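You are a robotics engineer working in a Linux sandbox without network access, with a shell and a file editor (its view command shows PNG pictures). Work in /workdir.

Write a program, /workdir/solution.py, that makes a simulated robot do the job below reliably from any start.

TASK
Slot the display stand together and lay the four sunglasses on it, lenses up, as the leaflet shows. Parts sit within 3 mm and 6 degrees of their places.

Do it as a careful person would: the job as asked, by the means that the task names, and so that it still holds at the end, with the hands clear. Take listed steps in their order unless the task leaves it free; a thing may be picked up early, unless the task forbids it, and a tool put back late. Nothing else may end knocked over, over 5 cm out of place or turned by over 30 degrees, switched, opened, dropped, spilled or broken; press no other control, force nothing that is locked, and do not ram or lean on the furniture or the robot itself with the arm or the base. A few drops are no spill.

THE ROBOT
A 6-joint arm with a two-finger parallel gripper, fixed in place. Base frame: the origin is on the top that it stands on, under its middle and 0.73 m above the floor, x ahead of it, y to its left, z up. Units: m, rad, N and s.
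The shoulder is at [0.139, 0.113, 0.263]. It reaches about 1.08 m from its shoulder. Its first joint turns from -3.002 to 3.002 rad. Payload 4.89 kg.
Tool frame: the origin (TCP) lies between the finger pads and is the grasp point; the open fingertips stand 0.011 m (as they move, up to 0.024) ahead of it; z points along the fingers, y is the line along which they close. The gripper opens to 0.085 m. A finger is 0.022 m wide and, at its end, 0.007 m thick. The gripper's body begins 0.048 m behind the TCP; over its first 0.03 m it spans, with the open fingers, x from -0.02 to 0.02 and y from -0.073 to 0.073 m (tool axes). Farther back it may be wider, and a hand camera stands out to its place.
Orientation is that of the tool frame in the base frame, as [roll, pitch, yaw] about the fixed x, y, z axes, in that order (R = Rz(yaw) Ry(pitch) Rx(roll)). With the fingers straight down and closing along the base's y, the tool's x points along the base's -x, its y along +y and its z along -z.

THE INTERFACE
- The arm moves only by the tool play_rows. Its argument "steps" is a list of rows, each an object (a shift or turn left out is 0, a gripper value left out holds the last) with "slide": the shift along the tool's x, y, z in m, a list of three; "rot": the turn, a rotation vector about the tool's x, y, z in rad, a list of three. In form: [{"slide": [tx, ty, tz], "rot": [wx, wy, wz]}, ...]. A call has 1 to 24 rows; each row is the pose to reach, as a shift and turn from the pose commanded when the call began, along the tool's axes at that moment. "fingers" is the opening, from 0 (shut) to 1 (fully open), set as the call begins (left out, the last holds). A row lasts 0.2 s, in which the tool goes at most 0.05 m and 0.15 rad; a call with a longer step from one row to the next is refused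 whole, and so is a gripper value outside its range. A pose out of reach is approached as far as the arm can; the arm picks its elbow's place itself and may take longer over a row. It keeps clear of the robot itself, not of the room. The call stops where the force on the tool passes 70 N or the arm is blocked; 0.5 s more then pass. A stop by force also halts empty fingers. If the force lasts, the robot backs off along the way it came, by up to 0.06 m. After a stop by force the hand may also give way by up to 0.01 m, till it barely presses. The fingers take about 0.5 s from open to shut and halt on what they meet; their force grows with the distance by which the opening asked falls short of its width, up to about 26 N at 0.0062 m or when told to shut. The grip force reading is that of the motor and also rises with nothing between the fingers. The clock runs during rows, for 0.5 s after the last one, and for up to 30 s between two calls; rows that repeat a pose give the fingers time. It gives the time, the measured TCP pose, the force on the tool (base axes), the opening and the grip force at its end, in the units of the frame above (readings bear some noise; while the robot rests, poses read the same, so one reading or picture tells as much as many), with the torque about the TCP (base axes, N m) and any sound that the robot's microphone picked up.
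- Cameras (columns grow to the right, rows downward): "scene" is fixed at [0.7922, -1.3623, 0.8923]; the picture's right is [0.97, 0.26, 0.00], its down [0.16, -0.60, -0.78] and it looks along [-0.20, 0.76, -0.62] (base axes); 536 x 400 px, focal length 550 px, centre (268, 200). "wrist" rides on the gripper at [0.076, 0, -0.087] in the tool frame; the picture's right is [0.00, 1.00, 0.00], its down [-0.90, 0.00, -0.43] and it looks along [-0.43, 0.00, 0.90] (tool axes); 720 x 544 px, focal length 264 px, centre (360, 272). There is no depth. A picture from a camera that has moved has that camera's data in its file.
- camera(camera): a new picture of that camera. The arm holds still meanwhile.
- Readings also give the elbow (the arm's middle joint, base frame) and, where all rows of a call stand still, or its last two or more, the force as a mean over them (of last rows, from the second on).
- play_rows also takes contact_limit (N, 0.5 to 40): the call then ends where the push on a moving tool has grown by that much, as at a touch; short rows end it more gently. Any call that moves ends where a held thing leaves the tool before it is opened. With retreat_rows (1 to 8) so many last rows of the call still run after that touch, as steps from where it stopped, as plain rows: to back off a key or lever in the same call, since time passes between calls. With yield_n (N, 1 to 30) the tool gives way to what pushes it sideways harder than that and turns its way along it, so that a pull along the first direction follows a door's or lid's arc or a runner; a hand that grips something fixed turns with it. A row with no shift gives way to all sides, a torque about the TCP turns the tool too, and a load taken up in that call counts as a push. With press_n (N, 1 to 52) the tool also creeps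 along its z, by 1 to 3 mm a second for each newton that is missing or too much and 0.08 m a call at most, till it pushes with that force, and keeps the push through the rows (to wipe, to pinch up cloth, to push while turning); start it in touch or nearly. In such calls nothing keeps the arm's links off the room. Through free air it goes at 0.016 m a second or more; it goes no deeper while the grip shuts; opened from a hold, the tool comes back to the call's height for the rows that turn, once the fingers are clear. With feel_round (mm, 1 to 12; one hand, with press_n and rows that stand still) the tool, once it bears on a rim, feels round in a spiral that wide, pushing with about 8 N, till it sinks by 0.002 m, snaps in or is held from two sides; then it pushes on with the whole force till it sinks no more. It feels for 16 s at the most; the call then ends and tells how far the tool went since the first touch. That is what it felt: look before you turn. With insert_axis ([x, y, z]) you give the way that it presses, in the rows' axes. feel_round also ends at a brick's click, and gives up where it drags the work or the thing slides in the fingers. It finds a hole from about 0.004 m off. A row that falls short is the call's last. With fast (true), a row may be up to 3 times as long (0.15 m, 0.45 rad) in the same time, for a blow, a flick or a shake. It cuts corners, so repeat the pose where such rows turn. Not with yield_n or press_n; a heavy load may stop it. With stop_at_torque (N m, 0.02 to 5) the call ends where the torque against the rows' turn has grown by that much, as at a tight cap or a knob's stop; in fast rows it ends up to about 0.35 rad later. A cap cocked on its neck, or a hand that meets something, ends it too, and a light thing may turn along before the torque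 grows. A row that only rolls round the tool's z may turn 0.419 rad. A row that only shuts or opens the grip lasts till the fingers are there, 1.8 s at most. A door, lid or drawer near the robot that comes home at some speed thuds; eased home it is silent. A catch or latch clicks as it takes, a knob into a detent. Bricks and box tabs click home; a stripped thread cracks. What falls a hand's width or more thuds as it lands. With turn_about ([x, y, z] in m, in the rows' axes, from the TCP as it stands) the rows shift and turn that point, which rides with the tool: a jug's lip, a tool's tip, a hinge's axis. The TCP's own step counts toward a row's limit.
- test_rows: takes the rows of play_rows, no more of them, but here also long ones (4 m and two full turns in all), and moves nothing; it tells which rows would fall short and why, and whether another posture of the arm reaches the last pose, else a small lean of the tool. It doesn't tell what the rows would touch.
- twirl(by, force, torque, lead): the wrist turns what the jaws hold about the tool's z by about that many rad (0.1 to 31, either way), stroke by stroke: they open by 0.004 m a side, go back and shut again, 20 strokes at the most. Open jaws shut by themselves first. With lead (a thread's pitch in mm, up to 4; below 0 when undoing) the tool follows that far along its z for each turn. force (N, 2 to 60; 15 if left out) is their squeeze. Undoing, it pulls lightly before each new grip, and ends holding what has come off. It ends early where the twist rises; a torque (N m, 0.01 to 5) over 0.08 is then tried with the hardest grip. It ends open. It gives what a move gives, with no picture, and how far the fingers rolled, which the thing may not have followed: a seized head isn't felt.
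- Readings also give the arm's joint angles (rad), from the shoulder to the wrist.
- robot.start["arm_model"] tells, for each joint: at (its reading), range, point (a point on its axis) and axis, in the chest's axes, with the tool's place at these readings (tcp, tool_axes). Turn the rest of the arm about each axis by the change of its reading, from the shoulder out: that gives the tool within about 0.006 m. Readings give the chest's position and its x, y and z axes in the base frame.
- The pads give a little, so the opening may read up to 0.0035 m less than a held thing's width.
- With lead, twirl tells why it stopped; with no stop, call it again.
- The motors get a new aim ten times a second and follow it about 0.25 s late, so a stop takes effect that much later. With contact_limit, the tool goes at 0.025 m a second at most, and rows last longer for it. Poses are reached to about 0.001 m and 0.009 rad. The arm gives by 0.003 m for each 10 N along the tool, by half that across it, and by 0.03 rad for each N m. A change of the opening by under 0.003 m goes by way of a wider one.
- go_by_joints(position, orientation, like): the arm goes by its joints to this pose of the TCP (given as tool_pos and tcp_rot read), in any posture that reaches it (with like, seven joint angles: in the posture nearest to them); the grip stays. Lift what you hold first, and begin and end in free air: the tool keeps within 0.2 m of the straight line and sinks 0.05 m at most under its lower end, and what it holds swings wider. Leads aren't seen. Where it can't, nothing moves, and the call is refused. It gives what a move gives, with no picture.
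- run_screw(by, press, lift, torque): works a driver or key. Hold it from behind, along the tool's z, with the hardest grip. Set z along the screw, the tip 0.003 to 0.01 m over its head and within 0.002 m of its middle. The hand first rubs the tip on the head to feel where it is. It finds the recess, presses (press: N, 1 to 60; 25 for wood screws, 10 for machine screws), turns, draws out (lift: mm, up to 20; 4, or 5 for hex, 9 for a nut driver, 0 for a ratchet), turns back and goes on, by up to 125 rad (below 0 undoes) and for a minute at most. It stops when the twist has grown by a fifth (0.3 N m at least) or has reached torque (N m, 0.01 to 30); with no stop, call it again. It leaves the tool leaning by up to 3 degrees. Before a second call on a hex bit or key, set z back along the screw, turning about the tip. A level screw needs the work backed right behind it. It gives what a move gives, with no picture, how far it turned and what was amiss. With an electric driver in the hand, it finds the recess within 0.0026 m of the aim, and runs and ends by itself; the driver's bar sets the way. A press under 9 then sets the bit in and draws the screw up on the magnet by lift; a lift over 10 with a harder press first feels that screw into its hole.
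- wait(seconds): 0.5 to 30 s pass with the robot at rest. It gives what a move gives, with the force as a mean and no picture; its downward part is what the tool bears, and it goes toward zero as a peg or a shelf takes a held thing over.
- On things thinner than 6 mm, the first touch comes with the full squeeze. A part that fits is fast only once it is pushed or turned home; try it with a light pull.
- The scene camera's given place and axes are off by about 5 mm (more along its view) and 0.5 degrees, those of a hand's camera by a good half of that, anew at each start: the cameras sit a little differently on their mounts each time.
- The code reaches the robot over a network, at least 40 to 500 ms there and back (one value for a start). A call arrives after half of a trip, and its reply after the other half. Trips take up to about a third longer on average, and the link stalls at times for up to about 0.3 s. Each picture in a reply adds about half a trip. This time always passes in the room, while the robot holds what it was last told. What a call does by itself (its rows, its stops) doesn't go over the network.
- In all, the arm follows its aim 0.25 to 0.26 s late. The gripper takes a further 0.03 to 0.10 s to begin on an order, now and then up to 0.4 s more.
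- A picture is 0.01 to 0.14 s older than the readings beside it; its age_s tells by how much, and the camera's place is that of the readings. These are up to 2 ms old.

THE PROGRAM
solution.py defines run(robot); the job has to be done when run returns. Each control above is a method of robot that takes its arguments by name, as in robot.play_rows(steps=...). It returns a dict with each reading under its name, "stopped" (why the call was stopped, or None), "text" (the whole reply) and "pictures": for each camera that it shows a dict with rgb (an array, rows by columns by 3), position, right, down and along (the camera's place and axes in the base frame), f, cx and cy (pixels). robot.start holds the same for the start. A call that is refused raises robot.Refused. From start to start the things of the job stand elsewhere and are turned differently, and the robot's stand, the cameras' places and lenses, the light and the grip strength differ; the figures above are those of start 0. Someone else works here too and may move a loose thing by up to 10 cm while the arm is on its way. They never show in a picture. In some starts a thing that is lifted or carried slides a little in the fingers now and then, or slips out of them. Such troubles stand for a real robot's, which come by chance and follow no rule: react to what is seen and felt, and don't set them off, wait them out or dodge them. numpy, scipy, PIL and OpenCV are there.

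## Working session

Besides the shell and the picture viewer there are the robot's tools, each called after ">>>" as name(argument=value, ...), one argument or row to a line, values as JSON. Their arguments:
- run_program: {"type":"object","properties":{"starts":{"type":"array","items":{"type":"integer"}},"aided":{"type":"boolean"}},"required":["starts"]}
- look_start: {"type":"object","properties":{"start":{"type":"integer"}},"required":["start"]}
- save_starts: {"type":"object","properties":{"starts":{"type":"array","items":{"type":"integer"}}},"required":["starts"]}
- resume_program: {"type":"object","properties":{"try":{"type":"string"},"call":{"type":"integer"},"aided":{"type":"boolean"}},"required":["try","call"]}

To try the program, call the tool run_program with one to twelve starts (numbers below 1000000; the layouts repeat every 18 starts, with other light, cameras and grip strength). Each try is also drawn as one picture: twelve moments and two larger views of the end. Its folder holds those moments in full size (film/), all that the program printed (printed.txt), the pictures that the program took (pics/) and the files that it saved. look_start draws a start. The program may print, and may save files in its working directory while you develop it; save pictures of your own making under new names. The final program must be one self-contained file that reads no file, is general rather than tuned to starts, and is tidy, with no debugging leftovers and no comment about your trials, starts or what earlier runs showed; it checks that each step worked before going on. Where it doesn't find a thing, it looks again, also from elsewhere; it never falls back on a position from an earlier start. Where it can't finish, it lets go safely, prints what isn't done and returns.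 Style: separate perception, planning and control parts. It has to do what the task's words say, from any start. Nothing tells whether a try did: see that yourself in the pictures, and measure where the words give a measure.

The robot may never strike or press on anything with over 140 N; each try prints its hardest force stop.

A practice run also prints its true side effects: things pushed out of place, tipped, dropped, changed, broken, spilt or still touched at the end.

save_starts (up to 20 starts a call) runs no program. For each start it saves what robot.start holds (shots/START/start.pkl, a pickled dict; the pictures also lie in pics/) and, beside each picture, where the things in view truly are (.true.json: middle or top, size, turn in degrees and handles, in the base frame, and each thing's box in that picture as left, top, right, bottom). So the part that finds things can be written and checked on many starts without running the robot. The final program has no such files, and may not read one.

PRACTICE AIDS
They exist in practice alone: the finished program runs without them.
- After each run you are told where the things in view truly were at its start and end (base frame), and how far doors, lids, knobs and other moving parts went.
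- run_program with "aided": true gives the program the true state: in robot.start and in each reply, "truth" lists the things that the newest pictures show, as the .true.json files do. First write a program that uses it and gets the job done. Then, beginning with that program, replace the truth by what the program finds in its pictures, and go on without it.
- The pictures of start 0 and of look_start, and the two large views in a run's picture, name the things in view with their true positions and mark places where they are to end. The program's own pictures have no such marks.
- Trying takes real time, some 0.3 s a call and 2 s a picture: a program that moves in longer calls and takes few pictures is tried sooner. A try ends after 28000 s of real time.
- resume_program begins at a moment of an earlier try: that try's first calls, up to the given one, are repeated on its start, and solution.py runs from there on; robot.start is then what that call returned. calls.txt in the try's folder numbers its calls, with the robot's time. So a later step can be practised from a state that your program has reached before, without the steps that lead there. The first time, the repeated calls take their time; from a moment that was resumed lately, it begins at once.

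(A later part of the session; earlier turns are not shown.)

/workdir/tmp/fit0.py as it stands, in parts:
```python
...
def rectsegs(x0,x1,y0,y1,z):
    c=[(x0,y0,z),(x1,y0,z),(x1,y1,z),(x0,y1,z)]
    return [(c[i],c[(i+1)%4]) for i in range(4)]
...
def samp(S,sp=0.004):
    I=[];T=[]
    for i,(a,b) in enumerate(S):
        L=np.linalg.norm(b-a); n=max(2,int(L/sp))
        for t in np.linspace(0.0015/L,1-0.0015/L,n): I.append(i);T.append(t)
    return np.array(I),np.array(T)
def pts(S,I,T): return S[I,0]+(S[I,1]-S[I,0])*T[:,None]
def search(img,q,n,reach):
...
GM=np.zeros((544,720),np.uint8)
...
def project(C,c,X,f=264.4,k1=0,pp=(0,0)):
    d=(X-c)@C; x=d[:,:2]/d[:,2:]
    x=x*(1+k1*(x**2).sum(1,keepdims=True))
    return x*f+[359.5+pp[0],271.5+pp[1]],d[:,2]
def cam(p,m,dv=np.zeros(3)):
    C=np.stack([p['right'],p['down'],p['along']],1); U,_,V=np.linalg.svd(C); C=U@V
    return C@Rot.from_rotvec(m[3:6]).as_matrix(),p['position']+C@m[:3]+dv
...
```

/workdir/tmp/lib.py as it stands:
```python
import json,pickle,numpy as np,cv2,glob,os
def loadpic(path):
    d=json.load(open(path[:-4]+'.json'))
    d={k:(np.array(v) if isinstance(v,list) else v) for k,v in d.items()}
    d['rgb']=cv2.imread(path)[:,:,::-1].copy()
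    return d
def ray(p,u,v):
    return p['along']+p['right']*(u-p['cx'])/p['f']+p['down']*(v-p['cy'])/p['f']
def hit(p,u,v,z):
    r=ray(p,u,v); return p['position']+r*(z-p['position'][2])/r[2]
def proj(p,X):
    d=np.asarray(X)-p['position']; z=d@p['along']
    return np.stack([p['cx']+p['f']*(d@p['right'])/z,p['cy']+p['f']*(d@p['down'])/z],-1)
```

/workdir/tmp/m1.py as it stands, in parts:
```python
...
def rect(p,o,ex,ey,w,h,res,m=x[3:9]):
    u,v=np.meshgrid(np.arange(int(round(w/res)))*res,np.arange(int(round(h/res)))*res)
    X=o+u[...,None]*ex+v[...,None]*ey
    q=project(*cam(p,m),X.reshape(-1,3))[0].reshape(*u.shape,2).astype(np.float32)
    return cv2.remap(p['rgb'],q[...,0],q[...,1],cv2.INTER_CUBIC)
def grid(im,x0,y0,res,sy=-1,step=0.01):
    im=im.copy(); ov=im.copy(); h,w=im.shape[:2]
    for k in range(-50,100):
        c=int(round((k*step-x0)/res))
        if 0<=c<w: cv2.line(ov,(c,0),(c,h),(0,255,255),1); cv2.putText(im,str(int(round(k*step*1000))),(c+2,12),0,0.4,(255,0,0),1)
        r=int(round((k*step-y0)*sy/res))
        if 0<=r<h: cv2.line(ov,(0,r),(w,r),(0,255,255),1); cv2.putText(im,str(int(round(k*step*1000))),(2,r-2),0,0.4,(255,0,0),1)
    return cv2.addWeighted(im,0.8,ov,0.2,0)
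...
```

View /workdir/tmp/a.png

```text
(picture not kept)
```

```bash
cd /workdir
cat > tmp/m2.py <<'E'
import sys; sys.path.insert(0,'tmp')
from m1 import *
L=pickle.load(open('runs/005_start0/log.pkl','rb')); P=[o['pictures']['wrist'] for o in L]
def generic(segf,x,views,free,reaches,sp=0.002):
    I,T=samp(segf(x),sp); imgs={k:P[k]['rgb'].astype(np.float32) for k in views}
    m=pickle.load(open('tmp/cal0.pkl','rb'))[3:9]
    def model(x,k,dt=0): return project(*cam(P[k],m),pts(segf(x),I,T+dt))
    for reach in reaches:
        obs={}
        for k in views:
            q,z=model(x,k); t=model(x,k,1e-3)[0]-q; t/=np.linalg.norm(t,axis=1,keepdims=True); n=np.stack([-t[:,1],t[:,0]],1)
            ok=(z>0.02)&(q[:,0]>8)&(q[:,0]<712)&(q[:,1]>8)&(q[:,1]<536)
            ok[ok]&=GM[q[ok,1].astype(int),q[ok,0].astype(int)]==0
            d,s=search(imgs[k],np.where(ok[:,None],q,0),n,reach); ok&=s>8
            obs[k]=(ok,q+n*d[:,None],n)
        def res(y):
            z=x.copy(); z[free]=y
            return np.concatenate([((model(z,k)[0]-o[1])*o[2]).sum(1)[o[0]] for k,o in obs.items()])
        r=least_squares(res,x[free],loss='cauchy',f_scale=0.5,x_scale='jac',max_nfev=15); x=x.copy(); x[free]=r.x
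    print('mad',np.median(abs(r.fun)),len(r.fun)); return x
def place(S,x): return np.array(S)@(Rot.from_euler('xz',[x[3],x[2]]).as_matrix()).T+[x[0],x[1],0]
def cheek(x):
    back,front,pitch,top,rise,n0,n1,nd,t0,t1,th=x[4:15]
    S=[]
    for y in (-0.003,0.003):
        for k in range(4):
            f=front-k*pitch; z=top-(3-k)*rise; b=back if k==3 else f-pitch
            H=[((b,z),(f-t0,z)),((f-t1,z),(f-n0,z)),((f-t0+.001,z+th),(f-t1-.001,z+th))]
            V=[((f,z),(f,z-0.018)),((f-n0,z),(f-n0,z-nd)),((f-n1,z),(f-n1,z-nd)),((f-n0,z-nd),(f-n1,z-nd)),((f-t0,z),(f-t0,z+.004)),((f-t1,z),(f-t1,z+.004))]
            if k==3: V.append(((b,z),(b,0.02)))
            for a,c in (H+V if y<0 else H): S.append(((a[0],y,a[1]),(c[0],y,c[1])))
    return place(S,x)
np.set_printoptions(precision=4,suppress=True,linewidth=150)
if __name__=='__main__':
    x=np.array([0.426,-0.081,np.radians(-7),0,-.128,.128,.063,.105,.022,.0108,.004,.007,.044,.028,.005])
    x=generic(cheek,x,[11,12,13,14,15],[0,1,2,3],[5,3,2]); print(x)
    x=generic(cheek,x,[11,12,13,14,15],[0,1,2,3]+list(range(5,15)),[2,2,2]); print(x)
    L3=[loadpic(f'runs/003_start0/pics/{k:03d}_wrist.png') for k in (27,29,32,34,36,39)]; n=len(P); P+=L3
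    def board(x):
        l,w,su,sv,sw,sl,z=x[4:11]
        S=rectsegs(-l/2,l/2,-w/2,w/2,z)
        for s in(-1,1): S+=rectsegs(s*su-sw/2,s*su+sw/2,sv-sl/2,sv+sl/2,z)
        return place(S,x)
    for c in ((0.518,-0.61),(0.523,-0.531),(0.333,-0.6),(0.337,-0.521)):
        x=np.array([*c,np.radians(-3),0,.156,.05,.05,0,.007,.017,.018])
        x=generic(board,x,range(n,n+6),[0,1,2],[5,3,2]); x=generic(board,x,range(n,n+6),[0,1,2,4,5,6,7,8,9,10],[2,2,2]); print(x)
    a=np.radians(-7.2); ex=np.array([np.cos(a),np.sin(a),0]); ey=np.array([-np.sin(a),np.cos(a),0]); ez=np.array([0,0,1.])
    c=np.array([0.598,-0.095,0])-ey*0.007
    ims=[grid(rect(P[k],c+ex*-0.025+ez*0.16,ex,-ez,0.05,0.06,0.0001),-0.025,0.16,0.0001) for k in(14,15)]
    c=np.array([0.453,-0.010,0])-ey*0.002
    im2=grid(rect(P[13],c+ex*-0.1+ez*0.11,ex,-ez,0.2,0.1,0.0002),-0.1,0.11,0.0002)
    cv2.imwrite('tmp/a.png',np.clip(np.vstack([np.hstack(ims),im2])[:,:,::-1]*1.4,0,255).astype(np.uint8))
E
python3 tmp/m2.py
```

```text
mad 0.4807676708861873 1167
[ 0.4258 -0.08   -0.1289  0.0093 -0.128   0.128   0.063   0.105   0.022   0.0108  0.004   0.007   0.044   0.028   0.005 ]
mad 0.21473819057437835 1184
[ 0.4259 -0.0802 -0.1265  0.0006 -0.128   0.1275  0.063   0.1042  0.022   0.0107  0.0038  0.0063  0.0442  0.0285  0.0055]
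mad 0.24224443417557875 1133
mad 0.24680271934226086 1130
[ 0.5186 -0.6111 -0.0582  0.      0.1559  0.0498  0.0501  0.      0.0069  0.017   0.0181]
mad 0.24909358835554676 1202
mad 0.2666077513324413 1212
[ 0.5232 -0.5313 -0.0583  0.      0.1559  0.0499  0.0501  0.      0.0069  0.0169  0.018 ]
mad 0.24018459922020186 494
mad 0.18535934903036339 502
[ 0.3329 -0.6002 -0.0586  0.      0.1559  0.0498  0.0501 -0.      0.007   0.0169  0.0177]
mad 0.2225230385321318 610
mad 0.20214845939772982 610
[ 0.3375 -0.5204 -0.0587  0.      0.1559  0.0499  0.05    0.      0.007   0.0169  0.0178]
```

View /workdir/tmp/a.png

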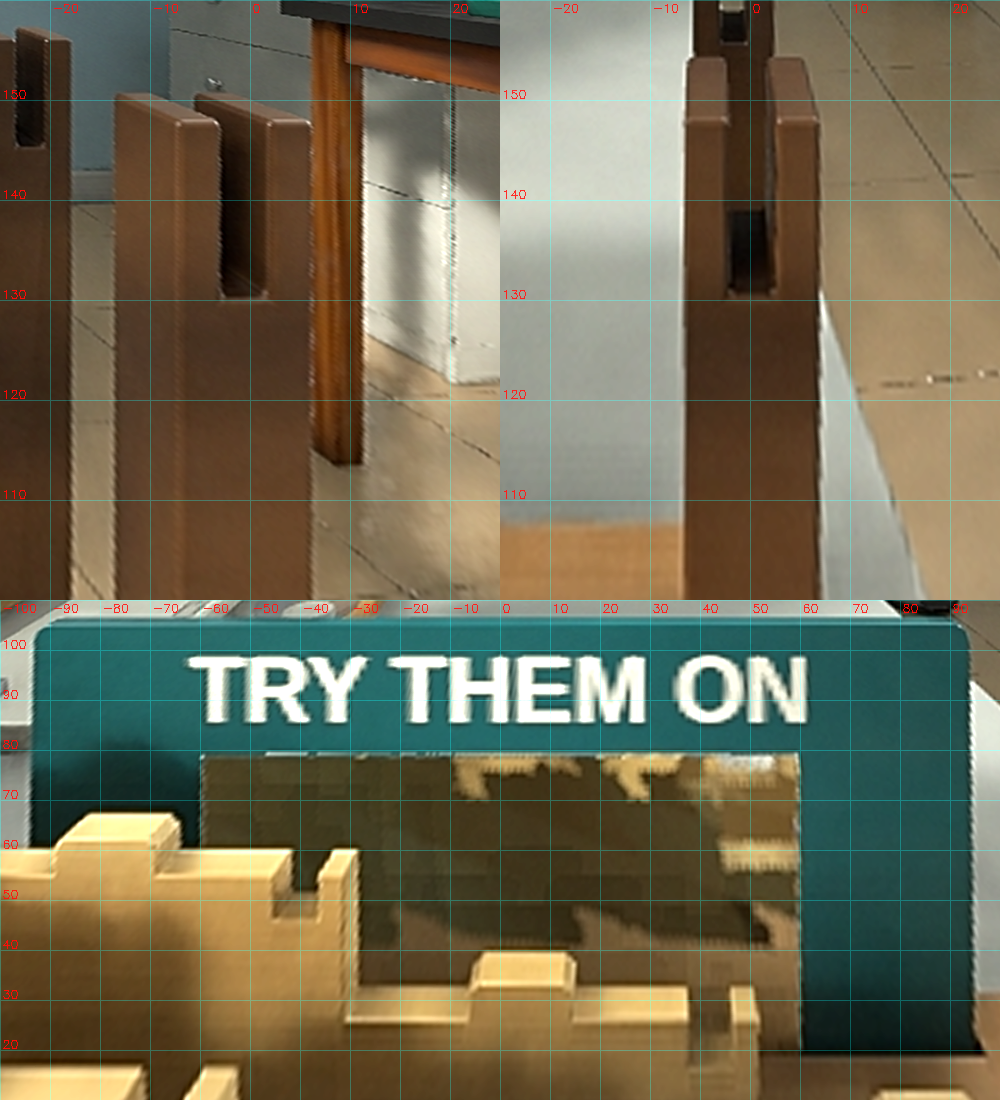

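```bash
cd /workdir
cat > tmp/arm1.py <<'E'
import numpy as np, pickle
from scipy.spatial.transform import Rotation as Rot
np.set_printoptions(precision=2,suppress=True,linewidth=150)
CAM=np.array([0.076,0,-0.087])
def Rz(a): return Rot.from_euler('z',a).as_matrix()
def down(yaw=0.0,pitch=0.0):
    return Rz(yaw)@Rot.from_euler('y',pitch).as_matrix()@np.diag([-1.,1,-1])
def tip(w): return .011+np.sqrt(.0575**2-(w/2-.0057)**2)-.044
class Arm:
    def __init__(s,robot):
        s.r=robot; s.take(robot.start); s.log=[]
    def take(s,o):
        s.o=o; s.p=np.array(o['tool_pos']); s.R=Rot.from_euler('xyz',o['tcp_rot']).as_matrix(); return o
    def go(s,p,R=None,step=0.045,turn=0.14,hold=1,**kw):
        R=s.R if R is None else R; p=np.array(p,float)
        while True:
            d=s.R.T@(p-s.p); w=Rot.from_matrix(s.R.T@R).as_rotvec()
            n=max(1,int(np.ceil(max(np.linalg.norm(d)/step,np.linalg.norm(w)/turn))))
            m=min(n,24-hold)
            rows=[{'slide':list(d*(k+1)/n),'rot':list(w*(k+1)/n)} for k in range(m)]
            o=s.take(s.r.play_rows(steps=rows+rows[-1:]*hold,**kw))
            if o['stopped'] or m==n: return o
    def err(s,p,R): return (s.p-p)*1000,Rot.from_matrix(s.R@R.T).as_rotvec()*1000
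    def exact(s,p,R,**kw):
        s.go(p,R,**kw); out=[]
        for i in range(4):
            e=s.err(p,R); out+=[e[0]]
            if np.linalg.norm(e[0])<0.25 and np.linalg.norm(e[1])<2.5: break
            s.go(p,R)
        print('exact',*out,'rot',s.err(p,R)[1])
    def grip(s,w,n=2):
        o=s.take(s.r.play_rows(steps=[{}]*n,fingers=w/0.085)); print('grip',w,o['gripper_width'],o['grasp_force'],o['force'],o['ft_torque']); return o
    def say(s,t):
        print(t,s.p*1000,s.o['force'],s.o['ft_torque'],s.o['gripper_width'],s.o['stopped'],[l for l in s.o['text'].split('\n') if l.split(':')[0] not in ('clock','tool_pos','tcp_rot','force','ft_torque','gripper_width','grasp_force','joint angles','elbow','chest position','chest axes',"joints allow a turn about the tool's z of")])
    def pic(s,tag,c='wrist'):
        o=s.r.camera(camera=c); s.log.append(dict(tag=tag,pic=o['pictures'][c],o={k:v for k,v in s.o.items()},truth=o.get('truth')))
        pickle.dump(s.log,open('log.pkl','wb')); return o
E
cat tmp/arm1.py > solution.py; cat >> solution.py <<'E'
def run(robot):
    a=Arm(robot)
    B=np.array([0.4749,-0.3791,0]); by=-0.0358
    def base(u,v,z): return B+Rz(by)@np.array([u,v,0])+[0,0,z]
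    a.exact([0.45,-0.3,0.25],down())
    for d in ([0,0,0],[0,0,0],[.0003,0,0],[0,.0003,0],[0,0,.0003],[-.001,0,0],[0,-.001,0],[0,0,-.01],[0,0,-.03],[0,0,.03],[0.1,0,0],[-.1,0,0]):
        p=a.p+d; R=a.R; a.go(p,R); print(d,*a.err(p,R))
    cy=-0.1265
    for j,v in enumerate((-0.05,0.05)):
        C=np.array([0.4259,-0.0802,0])+Rz(cy)@[0,0.036*j,0]
        g=C+Rz(cy)@[-0.026,0,0]; R=down(cy)
        a.go(g+[0,0,0.2],R,fingers=0.022/0.085); a.exact(g+[0,0,0.125],R); a.pic('precheek')
        a.exact(g+[0,0,0.088],R); a.say('at'); a.grip(0); a.pic('held0')
        a.go(g+[0,0,0.12],R,step=0.01); a.say('lift'); a.go(g+[0,0,0.22],R); a.pic('held1')
        t=base(0.0098-0.026,v,0); R=down(by)
        a.go(t+[0,0,0.22],R); a.exact(t+[0,0,0.107],R); a.pic('held2')
        a.go(t+[0,0,0.08],R,step=0.003,contact_limit=6); a.say('touch')
        a.take(robot.wait(seconds=0.5)); a.say('wait')
        a.go(a.p-[0,0,0.006],R,step=0.002,contact_limit=15); a.say('push')
        a.grip(0.022); a.say('open'); a.go(t+[0,0,0.2],R); a.pic('placed')
    # rail shown to the scene camera
    g=np.array([0.534,-0.671,0]); R=down(0)
    a.go(g+[0,0,0.2],R); a.exact(g+[0,0,0.08],R); a.pic('prerail'); a.exact(g+[0,0,0.045],R); a.grip(0); a.say('rail')
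    a.go(g+[0,0,0.2],R); a.pic('rail held')
    a.go([0.55,-0.72,0.42],down(0.3)); a.pic('show','scene')
    R=down(by+np.pi/2); t=base(0.0098+0.1205,0,0)
    a.go(t+[0,0,0.2],R); a.exact(t+[0,0,0.045-0.004+0.043],R); a.pic('rail over')
    a.go(t+[0,0,0.045],R,step=0.003,contact_limit=6); a.say('touch')
    a.go(a.p-[0,0,0.006],R,step=0.002,contact_limit=15); a.say('push')
    a.grip(0.022); a.go(t+[0,0,0.2],R); a.pic('placed')
    R=down(by,np.radians(65)); a.go(base(0.2,0,0.2),R); a.go(base(0.165,0,0.04),R); a.pic('front')
E
```

```text
(no output)
```

>>> run_program(
  starts=[0],
  aided=true,
)

```text
start 0: the program ran to its end; ended at 135 s after 109 calls; force stops 0; side effects: none; picture: runs/006_start0/film.png
truly, at the start (base frame, m): stand base middle [0.474, -0.379, 0.009], turned 88.0 degrees; stepped cheek middle [0.426, -0.081, 0.057], turned 83.0 degrees; forked post middle [0.598, -0.095, 0.075], turned 83.0 degrees; stepped cheek middle [0.43, -0.045, 0.057], turned 83.0 degrees; forked post middle [0.605, -0.039, 0.075], turned 83.0 degrees; mirror sign middle [0.453, -0.01, 0.054], turned 173.0 degrees; front rail middle [0.533, -0.707, 0.018], turned 180.0 degrees; shelf board middle [0.518, -0.61, 0.015], turned 177.0 degrees; white sunglasses middle [0.542, -0.157, 0.013], turned -176.0 degrees; front rail middle [0.361, -0.705, 0.018], turned 180.0 degrees; shelf board middle [0.333, -0.6, 0.015], turned 177.0 degrees; green sunglasses middle [0.335, -0.231, 0.013], turned 175.0 degrees; front rail middle [0.534, -0.671, 0.018], turned 180.0 degrees; shelf board middle [0.523, -0.531, 0.015], turned 177.0 degrees; purple sunglasses middle [0.495, -0.228, 0.013], turned 178.0 degrees; front rail middle [0.362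, -0.669, 0.018], turned 180.0 degrees
truly, at the end (base frame, m): stand base middle [0.474, -0.379, 0.009], turned 88.0 degrees; stepped cheek middle [0.482, -0.429, 0.057], turned 88.0 degrees; forked post middle [0.598, -0.095, 0.075], turned 83.0 degrees; stepped cheek middle [0.486, -0.329, 0.057], turned 88.0 degrees; mirror sign middle [0.453, -0.01, 0.054], turned 173.0 degrees; front rail middle [0.533, -0.706, 0.018], turned 180.0 degrees; shelf board middle [0.518, -0.61, 0.015], turned 177.0 degrees; white sunglasses middle [0.542, -0.157, 0.013], turned -176.0 degrees; front rail middle [0.361, -0.705, 0.018], turned 180.0 degrees; shelf board middle [0.333, -0.6, 0.015], turned 177.0 degrees; green sunglasses middle [0.335, -0.231, 0.013], turned 175.0 degrees; front rail middle [0.605, -0.383, 0.038], turned -92.0 degrees; shelf board middle [0.523, -0.531, 0.015], turned 177.0 degrees; purple sunglasses middle [0.495, -0.228, 0.013], turned 178.0 degrees; front rail middle [0.361, -0.669, 0.018], turned 180.0 degrees; shelf board middle [0.337, -0.52, 0.015], turned 177.0 degrees
.8 -428.2   87.2] [-1.1, 0.7, 12.2] [0.09, -0.02, 0.02] 0.006 None []
grip 0.022 0.0219 0.0 [0.2, 0.0, -0.1] [-0.01, -0.03, 0.0]
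open [ 456.9 -428.2   87.1] [0.2, 0.0, -0.1] [-0.01, -0.03, 0.0] 0.0219 None ['mean force: [-0.15, 0.09, -0.08]']
exact [ 1.25 -1.49 -0.1 ] [-0.15  0.01  1.  ] [-0.25 -0.09 -0.2 ] [-0.15  0.01  1.1 ] rot [ 5.2   4.37 -5.1 ]
exact [-0.25 -0.69  1.5 ] [ 0.25  0.31 -0.7 ] [-0.85  0.21 -0.2 ] [0.35 0.41 0.  ] rot [-4.91  5.67 -1.08]
at [405.1 -41.9  87.8] [-0.2, 0.3, -0.2] [0.02, -0.01, 0.03] 0.0219 None []
grip 0 0.006 25.0 [-1.1, 0.7, 2.4] [0.04, 0.0, 0.03]
lift [404.1 -42.2 119.6] [-0.3, 0.3, 0.4] [0.04, 0.01, 0.03] 0.006 None []
exact [-1.9   1.55 -2.2 ] [ 0.7  -0.45 -0.8 ] [1.   0.55 0.5 ] [ 0.6  -0.85 -0.5 ] rot [-1.48  3.06 -1.79]
touch [ 461.2 -327.9   88. ] [-0.3, 1.2, -0.7] [-0.02, -0.1, -0.03] 0.006 stopped in row 10: the force on the tool changed by as much as was asked; the commanded pose now lies on the row's line, as far along as the tool got ["stopped in row 10: the force on the tool changed by as much as was asked; the commanded pose now lies on the row's line, as far along as the tool got"]
wait [ 461.1 -327.9   88. ] [-0.1, -0.3, -0.1] [0.0, 0.01, 0.03] 0.006 None ['mean force: [0.31, -0.1, 0.26]']
push [ 461.2 -329.2   87.9] [-1.2, 1.5, 13.2] [0.13, 0.03, 0.0] 0.006 None []
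grip 0.022 0.0221 0.0 [0.6, -1.4, -0.6] [-0.01, 0.0, 0.02]
open [ 461.1 -329.    87.9] [0.6, -1.4, -0.6] [-0.01, 0.0, 0.02] 0.0221 None ['mean force: [-0.05, 0.15, 0.0]']
exact [-0.6  1.1 -0.2] [ 0.5  0.3 -0.1] [0.4 0.1 0. ] [ 0.4  0.2 -0.1] rot [-4.59 -0.01  3.59]
exact [-1.1  1.6 -1.3] [ 0.6 -1.   0.8] [ 0.7 -1.   0.7] [-0.1 -0.2 -0.8] rot [-0.39 -7.    3.59]
grip 0 0.0057 24.7 [-0.5, 0.5, 0.3] [-0.03, -0.03, -0.02]
rail [ 533.6 -670.1   45.2] [-0.5, 0.5, 0.3] [-0.03, -0.03, -0.02] 0.0057 None ['mean force: [0.06, -0.28, 0.11]']
exact [ 2.48  2.46 -1.6 ] [-0.82 -2.14  1.2 ] [-0.22  0.36  0.8 ] [-0.02 -1.34 -0.3 ] rot [-5.02 -0.4  -4.4 ]
touch [ 604.4 -384.1   70.9] [-0.1, 0.0, 0.3] [0.01, 0.01, -0.01] 0.0057 stopped in row 7: the force on the tool changed by as much as was asked; the commanded pose now lies on the row's line, as far along as the tool got ["stopped in row 7: the force on the tool changed by as much as was asked; the commanded pose now lies on the row's line, as far along as the tool got"]
push [ 604.9 -384.5   66.3] [-1.0, 2.6, 0.5] [0.1, 0.03, -0.02] 0.0057 None []
grip 0.022 0.0221 0.0 [-0.5, 0.4, 0.9] [-0.01, -0.03, -0.02]
```

```bash
cd /workdir; head -24 runs/006_start0/printed.txt | cut -c1-200; python3 - <<'E'
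import pickle,cv2,numpy as np
L=pickle.load(open('runs/006_start0/log.pkl','rb'))
print([l['tag'] for l in L])
ims=[L[k]['pic']['rgb'] for k in (0,3,11,13,14,15)]
cv2.imwrite('tmp/a.png',np.vstack([np.hstack(ims[i:i+2])[:480] for i in (0,2,4)])[:,:,::-1])
E
```

```text
exact [ 0.5 -1.4 -1.6] [-0.2  1.3  0. ] [ 0.2 -0.8  0.2] [-0.4 -0.3  0.2] rot [ 0.59 -0.   -0.41]
[0, 0, 0] [0. 0. 0.] [0. 0. 0.]
[0, 0, 0] [0. 0. 0.] [0. 0. 0.]
[0.0003, 0, 0] [0.6 0.2 0.9] [0. 0. 0.]
[0, 0.0003, 0] [-0.1  0.6  0.1] [0. 0. 0.]
[0, 0, 0.0003] [0.1 0.  0.5] [0. 0. 0.]
[-0.001, 0, 0] [-0.4  0.3 -0.5] [0. 0. 0.]
[0, -0.001, 0] [ 0.   1.  -0.1] [0. 0. 0.]
[0, 0, -0.01] [-0.9 -0.9 -0.3] [0. 0. 0.]
[0, 0, -0.03] [0.9 1.2 0.5] [0. 0. 0.]
[0, 0, 0.03] [1.4 0.4 0.4] [0. 0. 0.]
[0.1, 0, 0] [-2.  -1.2  3.1] [0. 2. 0.]
[-0.1, 0, 0] [-2.3  0.2  0.4] [-0. -4. -0.]
exact [-0.21  0.22  0.4 ] [-0.61 -0.88 -0.6 ] [-0.51  0.32 -0.4 ] [ 0.39  0.62 -0.6 ] rot [-4.56  0.59 -3.09]
exact [1.39 0.52 0.5 ] [-0.41  0.12 -0.8 ] [-0.11 -0.98  0.3 ] [-0.31  0.12  0.4 ] rot [-4.2 -4.5 -3.1]
at [401.  -76.3  87.5] [-0.2, -0.2, 0.4] [0.01, -0.01, 0.0] 0.0214 None []
grip 0 0.006 25.4 [1.3, -1.3, -1.1] [-0.06, -0.03, 0.01]
lift [398.8 -77.5 121.1] [-0.4, 0.1, -1.0] [0.01, -0.06, 0.0] 0.006 None []
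exact [ 2.28 -0.61 -1.1 ] [ 0.08  0.69 -0.2 ] [ 0.18  0.69 -0.2 ] [ 0.18 -0.21 -0.6 ] rot [-0.41  0.01  6.21]
touch [ 456.8 -427.4   87.4] [-0.1, -0.8, 0.9] [-0.01, -0.01, -0.09] 0.006 stopped in row 9: the force on the tool changed by as much as was asked; the commanded pose now lies on the row's line, as fa
wait [ 456.8 -427.5   87.4] [-0.4, 0.0, 0.3] [0.02, -0.01, -0.05] 0.006 None ['mean force: [0.19, -0.28, 0.69]']
push [ 456.8 -428.2   87.2] [-1.1, 0.7, 12.2] [0.09, -0.02, 0.02] 0.006 None []
grip 0.022 0.0219 0.0 [0.2, 0.0, -0.1] [-0.01, -0.03, 0.0]
open [ 456.9 -428.2   87.1] [0.2, 0.0, -0.1] [-0.01, -0.03, 0.0] 0.0219 None ['mean force: [-0.15, 0.09, -0.08]']
['precheek', 'held0', 'held1', 'held2', 'placed', 'precheek', 'held0', 'held1', 'held2', 'placed', 'prerail', 'rail held', 'show', 'rail over', 'placed', 'front']
```

View /workdir/tmp/a.png

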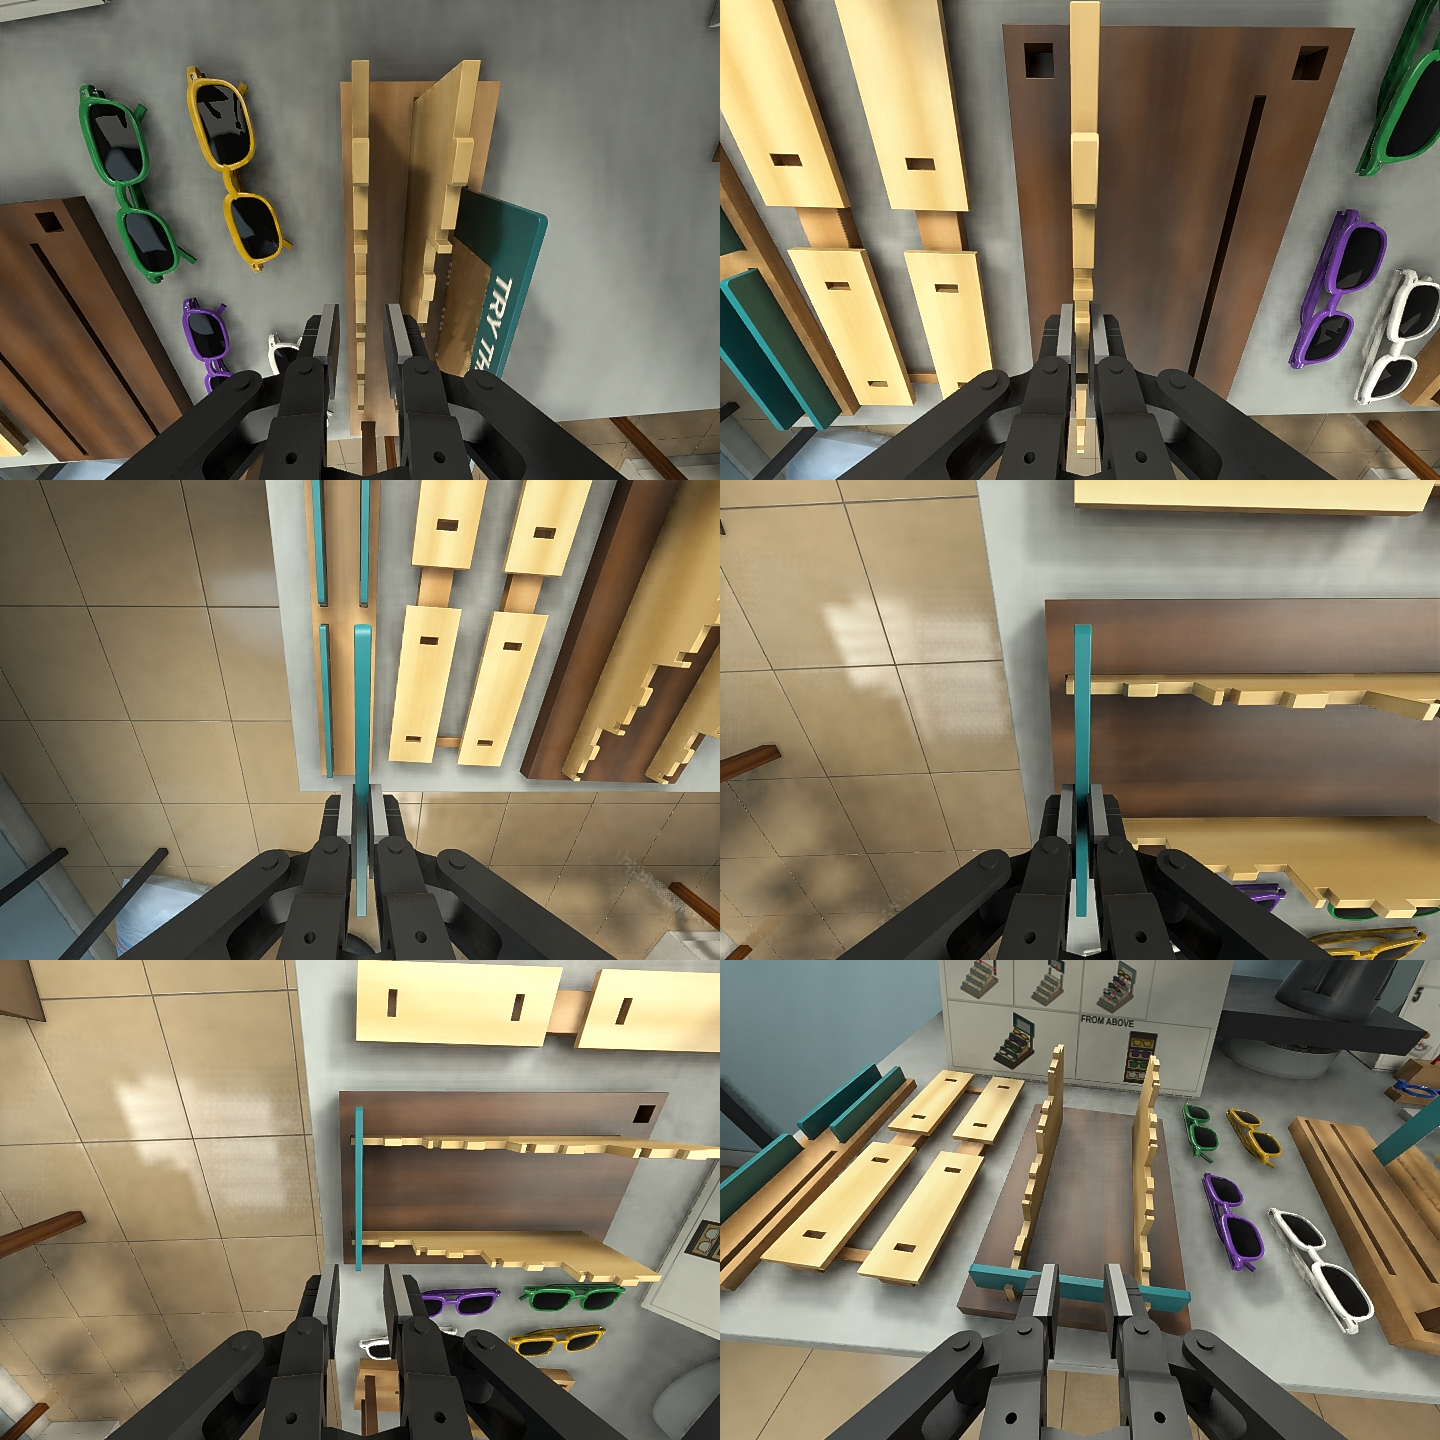

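```bash
cd /workdir
cat tmp/arm1.py > solution.py; cat >> solution.py <<'E'
def run(robot):
    a=Arm(robot); R0=a.R.copy(); st={'p':a.p.copy(),'R':down()}; out=[]
    def mv(tag,d,w=(0,0,0),n=1,hold=0,**kw):
        d=np.array(d,float); w=np.array(w,float)
        rows=[{'slide':list(st['R'].T@d*(k+1)/n),'rot':list(st['R'].T@w*(k+1)/n)} for k in range(n)]
        o=a.take(robot.play_rows(steps=rows+rows[-1:]*hold,**kw))
        st['p']=st['p']+d; st['R']=Rot.from_rotvec(w).as_matrix()@st['R']
        e=a.err(st['p'],st['R']); print(tag,*e,o['clock'],o['stopped'])
    mv('go',[-0.1,-0.1,0],n=4,hold=2)
    for i in range(8): mv('1mm',[0,0,-0.001])
    for i in range(6): mv('.05mm',[0,0,-0.00005])
    for i in range(6): mv('30mm',[0,0,0.03*(-1)**i])
    for i in range(6): mv('30mm/10 hold',[0,0,0.03*(-1)**i],n=10,hold=5)
    for i in range(6): mv('10mm cl',[0,0,0.01*(-1)**i],n=4,contact_limit=5)
    for i in range(8): mv('rot2',[0,0,0],[0,0,0.002])
    for i in range(4): mv('rot2x',[0,0,0],[0.002,0,0])
    for i in range(4): mv('rot.1',[0,0,0],[0,0,0.1*(-1)**i],hold=1)
    for i in range(4): mv('big',[0,0.2*(-1)**i,0],n=6,hold=1); mv('  tiny',[0,0,1e-5]); mv('  tiny',[0,0,-2e-4])
    for i in range(4): mv('yield',[0,0,0.005*(-1)**i],n=3,yield_n=3)
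    for i in range(3): mv('press',[0,0,0],n=2,press_n=3)
E
```

```text
(no output)
```

>>> run_program(
  starts=[0],
  aided=true,
)

```text
start 0: the program ran to its end; ended at 91 s after 68 calls; force stops 0; side effects: none; picture: runs/007_start0/film.png
truly, at the start (base frame, m): stand base middle [0.474, -0.379, 0.009], turned 88.0 degrees; stepped cheek middle [0.426, -0.081, 0.057], turned 83.0 degrees; forked post middle [0.598, -0.095, 0.075], turned 83.0 degrees; stepped cheek middle [0.43, -0.045, 0.057], turned 83.0 degrees; forked post middle [0.605, -0.039, 0.075], turned 83.0 degrees; mirror sign middle [0.453, -0.01, 0.054], turned 173.0 degrees; front rail middle [0.533, -0.707, 0.018], turned 180.0 degrees; shelf board middle [0.518, -0.61, 0.015], turned 177.0 degrees; white sunglasses middle [0.542, -0.157, 0.013], turned -176.0 degrees; front rail middle [0.361, -0.705, 0.018], turned 180.0 degrees; shelf board middle [0.333, -0.6, 0.015], turned 177.0 degrees; green sunglasses middle [0.335, -0.231, 0.013], turned 175.0 degrees; front rail middle [0.534, -0.671, 0.018], turned 180.0 degrees; shelf board middle [0.523, -0.531, 0.015], turned 177.0 degrees; purple sunglasses middle [0.495, -0.228, 0.013], turned 178.0 degrees; front rail middle [0.362, -0.669, 0.018], turned 180.0 degrees
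truly, at the end (base frame, m): stand base middle [0.474, -0.379, 0.009], turned 88.0 degrees; stepped cheek middle [0.426, -0.081, 0.057], turned 83.0 degrees; forked post middle [0.598, -0.095, 0.075], turned 83.0 degrees; stepped cheek middle [0.43, -0.045, 0.057], turned 83.0 degrees; forked post middle [0.605, -0.039, 0.075], turned 83.0 degrees; mirror sign middle [0.453, -0.01, 0.054], turned 173.0 degrees; front rail middle [0.533, -0.707, 0.018], turned 180.0 degrees; shelf board middle [0.518, -0.61, 0.015], turned 177.0 degrees; white sunglasses middle [0.542, -0.157, 0.013], turned -176.0 degrees; front rail middle [0.361, -0.705, 0.018], turned 180.0 degrees; shelf board middle [0.333, -0.6, 0.015], turned 177.0 degrees; green sunglasses middle [0.335, -0.231, 0.013], turned 175.0 degrees; front rail middle [0.534, -0.671, 0.018], turned 180.0 degrees; shelf board middle [0.523, -0.531, 0.015], turned 177.0 degrees; purple sunglasses middle [0.495, -0.228, 0.013], turned 178.0 degrees; front rail middle [0.362, -0.669, 0.018], turned 180.0 degrees
 23.5 None
30mm/10 hold [0.2 0.5 0.2] [ 0.59 -0.   -0.41] 27.2 None
30mm/10 hold [ 0.7 -0.5 -0.3] [ 0.59 -0.   -0.41] 30.9 None
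30mm/10 hold [ 0.2 -0.5 -0.3] [ 0.59 -0.   -0.41] 34.6 None
30mm/10 hold [0.2 0.6 0.6] [ 0.59 -0.   -0.41] 38.3 None
30mm/10 hold [ 0.5  0.4 -0.4] [ 0.59 -0.   -0.41] 42.0 None
10mm cl [-0.3 -0.4 -0.8] [ 0.59 -0.   -0.41] 43.5 None
10mm cl [ 0.4  0.1 -0.7] [ 0.59 -0.   -0.41] 45.0 None
10mm cl [-0.6 -0.1  0.5] [ 0.59 -0.   -0.41] 46.5 None
10mm cl [ 0.2  0.1 -0.6] [ 0.59 -0.   -0.41] 48.0 None
10mm cl [0.1 0.5 0.4] [ 0.59 -0.   -0.41] 49.5 None
10mm cl [ 0.3 -0.2  0.6] [ 0.59 -0.   -0.41] 51.0 None
rot2 [ 0.2 -0.2  0.6] [ 0.59  0.   -2.41] 51.9 None
rot2 [ 0.2 -0.2  0.6] [ 0.59  0.   -4.41] 52.8 None
rot2 [ 0.3 -0.4 -0.1] [-0.41 -0.    1.59] 53.7 None
rot2 [ 1.  -0.1  0.1] [-0.41 -0.    1.59] 54.6 None
rot2 [ 0.2  0.6 -0.2] [-0.41 -0.   -0.41] 55.5 None
rot2 [0.2 0.5 1. ] [-0.41 -0.   -2.41] 56.5 None
rot2 [0.2 0.5 0.9] [-0.41 -0.   -4.41] 57.4 None
rot2 [0.3 0.5 0.8] [0.59 0.01 1.59] 58.3 None
rot2x [0.3 0.5 0.9] [-1.41  0.01  1.59] 59.2 None
rot2x [ 0.3  0.4 -0.4] [-3.41  0.01  1.59] 60.1 None
rot2x [ 0.2  0.4 -0.3] [-5.41  0.01  1.59] 61.0 None
rot2x [ 0.3  0.4 -0.3] [0.56 2.14 1.59] 61.9 None
rot.1 [0.6 0.4 0.8] [0.34 2.18 2.59] 63.0 None
rot.1 [0.7 0.6 0.3] [ 0.56  2.14 -0.41] 64.1 None
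rot.1 [0.7 0.6 0.2] [ 0.34  2.18 -0.41] 65.2 None
rot.1 [0.6 0.6 0.1] [ 0.56  2.14 -3.41] 66.3 None
big [-3.6 -1.6 -1.4] [-1.44  2.11 -3.41] 68.4 None
  tiny [-3.6  -2.   -1.31] [ 0.56  2.14 -3.41] 69.3 None
  tiny [-1.9  -1.5  -0.21] [ 0.56  2.14 -3.41] 70.2 None
big [ 0.7   0.2  -1.01] [ 2.56  2.16 -3.41] 72.4 None
  tiny [ 0.8   0.5  -0.82] [ 0.56  2.14 -3.41] 73.3 None
  tiny [ 0.9   0.5  -0.72] [ 0.56  2.14 -3.41] 74.2 None
big [ 1.7  -0.7   2.18] [-1.44  2.11 -2.41] 76.2 None
  tiny [ 1.8  -1.    2.07] [ 0.56  2.14 -4.41] 77.1 None
  tiny [ 1.7  -0.9   0.87] [ 0.56  2.14 -4.41] 78.0 None
big [-1.7  -0.9   1.07] [ 2.56  2.16 -4.41] 80.2 None
  tiny [-1.7  -0.8   1.06] [ 0.56  2.14 -4.41] 81.0 None
  tiny [-1.7  -0.8   1.26] [ 0.56  2.14 -4.41] 81.9 None
yield [-1.1  -0.9   1.16] [ 0.56  2.14 -4.41] 83.3 None
yield [-1.4  -0.6   0.96] [ 0.56  2.14 -4.41] 84.6 None
yield [-1.2  -0.8   1.36] [ 0.56  2.14 -4.41] 85.9 None
yield [-1.5  -0.6   0.66] [ 0.56  2.14 -4.41] 87.2 None
press [-1.4  -0.5  -1.64] [ 0.56  2.14 -4.41] 88.3 None
press [-1.4  -0.5  -4.24] [ 0.56  2.14 -4.41] 89.4 None
press [-1.3  -0.7  -6.24] [ 0.56  2.14 -4.41] 90.5 None
```

```bash
cd /workdir; cat runs/007_start0/printed.txt | head -42
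```

```text
go [ 0.5 -2.3 -1.7] [ 0.59 -0.   -0.41] 1.8 None
1mm [ 0.1 -1.2 -0.9] [ 0.59 -0.   -0.41] 2.7 None
1mm [ 0.1 -1.5 -0.9] [ 0.59 -0.   -0.41] 3.6 None
1mm [ 0.1 -1.3 -1.5] [ 0.59 -0.   -0.41] 4.5 None
1mm [ 0.2 -1.1 -1.9] [ 0.59 -0.   -0.41] 5.4 None
1mm [ 0.2 -1.1 -0.8] [ 0.59 -0.   -0.41] 6.3 None
1mm [-0.1 -0.3 -1.1] [ 0.59 -0.   -0.41] 7.2 None
1mm [ 1.   0.1 -0.2] [ 0.59 -0.   -0.41] 8.1 None
1mm [ 0.8  0.  -0.2] [ 0.59 -0.   -0.41] 9.0 None
.05mm [ 0.8   0.1  -0.05] [ 0.59 -0.   -0.41] 9.9 None
.05mm [ 0.9 -0.1 -1.1] [ 0.59 -0.   -0.41] 10.8 None
.05mm [ 0.6   1.1  -1.05] [ 0.59 -0.   -0.41] 11.7 None
.05mm [ 0.6  1.1 -1.1] [ 0.59 -0.   -0.41] 12.6 None
.05mm [ 0.6   1.1  -1.05] [ 0.59 -0.   -0.41] 13.5 None
.05mm [ 0.6  1.1 -1. ] [ 0.59 -0.   -0.41] 14.4 None
30mm [1.1 1.3 0.8] [ 0.59 -0.   -0.41] 15.3 None
30mm [0.4 0.5 0.8] [ 0.59 -0.   -0.41] 16.2 None
30mm [ 1.7  0.8 -0.3] [ 0.59 -0.   -0.41] 17.1 None
30mm [1.7 0.7 0.6] [ 1.59 -0.   -0.41] 18.0 None
30mm [-0.1  0.6  0.3] [ 0.59 -0.   -0.41] 18.9 None
30mm [-0.9 -0.1 -2.7] [ 1.59 -0.   -0.41] 19.8 None
30mm/10 hold [ 0.   0.6 -0.4] [ 0.59 -0.   -0.41] 23.5 None
30mm/10 hold [0.2 0.5 0.2] [ 0.59 -0.   -0.41] 27.2 None
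30mm/10 hold [ 0.7 -0.5 -0.3] [ 0.59 -0.   -0.41] 30.9 None
30mm/10 hold [ 0.2 -0.5 -0.3] [ 0.59 -0.   -0.41] 34.6 None
30mm/10 hold [0.2 0.6 0.6] [ 0.59 -0.   -0.41] 38.3 None
30mm/10 hold [ 0.5  0.4 -0.4] [ 0.59 -0.   -0.41] 42.0 None
10mm cl [-0.3 -0.4 -0.8] [ 0.59 -0.   -0.41] 43.5 None
10mm cl [ 0.4  0.1 -0.7] [ 0.59 -0.   -0.41] 45.0 None
10mm cl [-0.6 -0.1  0.5] [ 0.59 -0.   -0.41] 46.5 None
10mm cl [ 0.2  0.1 -0.6] [ 0.59 -0.   -0.41] 48.0 None
10mm cl [0.1 0.5 0.4] [ 0.59 -0.   -0.41] 49.5 None
10mm cl [ 0.3 -0.2  0.6] [ 0.59 -0.   -0.41] 51.0 None
rot2 [ 0.2 -0.2  0.6] [ 0.59  0.   -2.41] 51.9 None
rot2 [ 0.2 -0.2  0.6] [ 0.59  0.   -4.41] 52.8 None
rot2 [ 0.3 -0.4 -0.1] [-0.41 -0.    1.59] 53.7 None
rot2 [ 1.  -0.1  0.1] [-0.41 -0.    1.59] 54.6 None
rot2 [ 0.2  0.6 -0.2] [-0.41 -0.   -0.41] 55.5 None
rot2 [0.2 0.5 1. ] [-0.41 -0.   -2.41] 56.5 None
rot2 [0.2 0.5 0.9] [-0.41 -0.   -4.41] 57.4 None
rot2 [0.3 0.5 0.8] [0.59 0.01 1.59] 58.3 None
rot2x [0.3 0.5 0.9] [-1.41  0.01  1.59] 59.2 None
```

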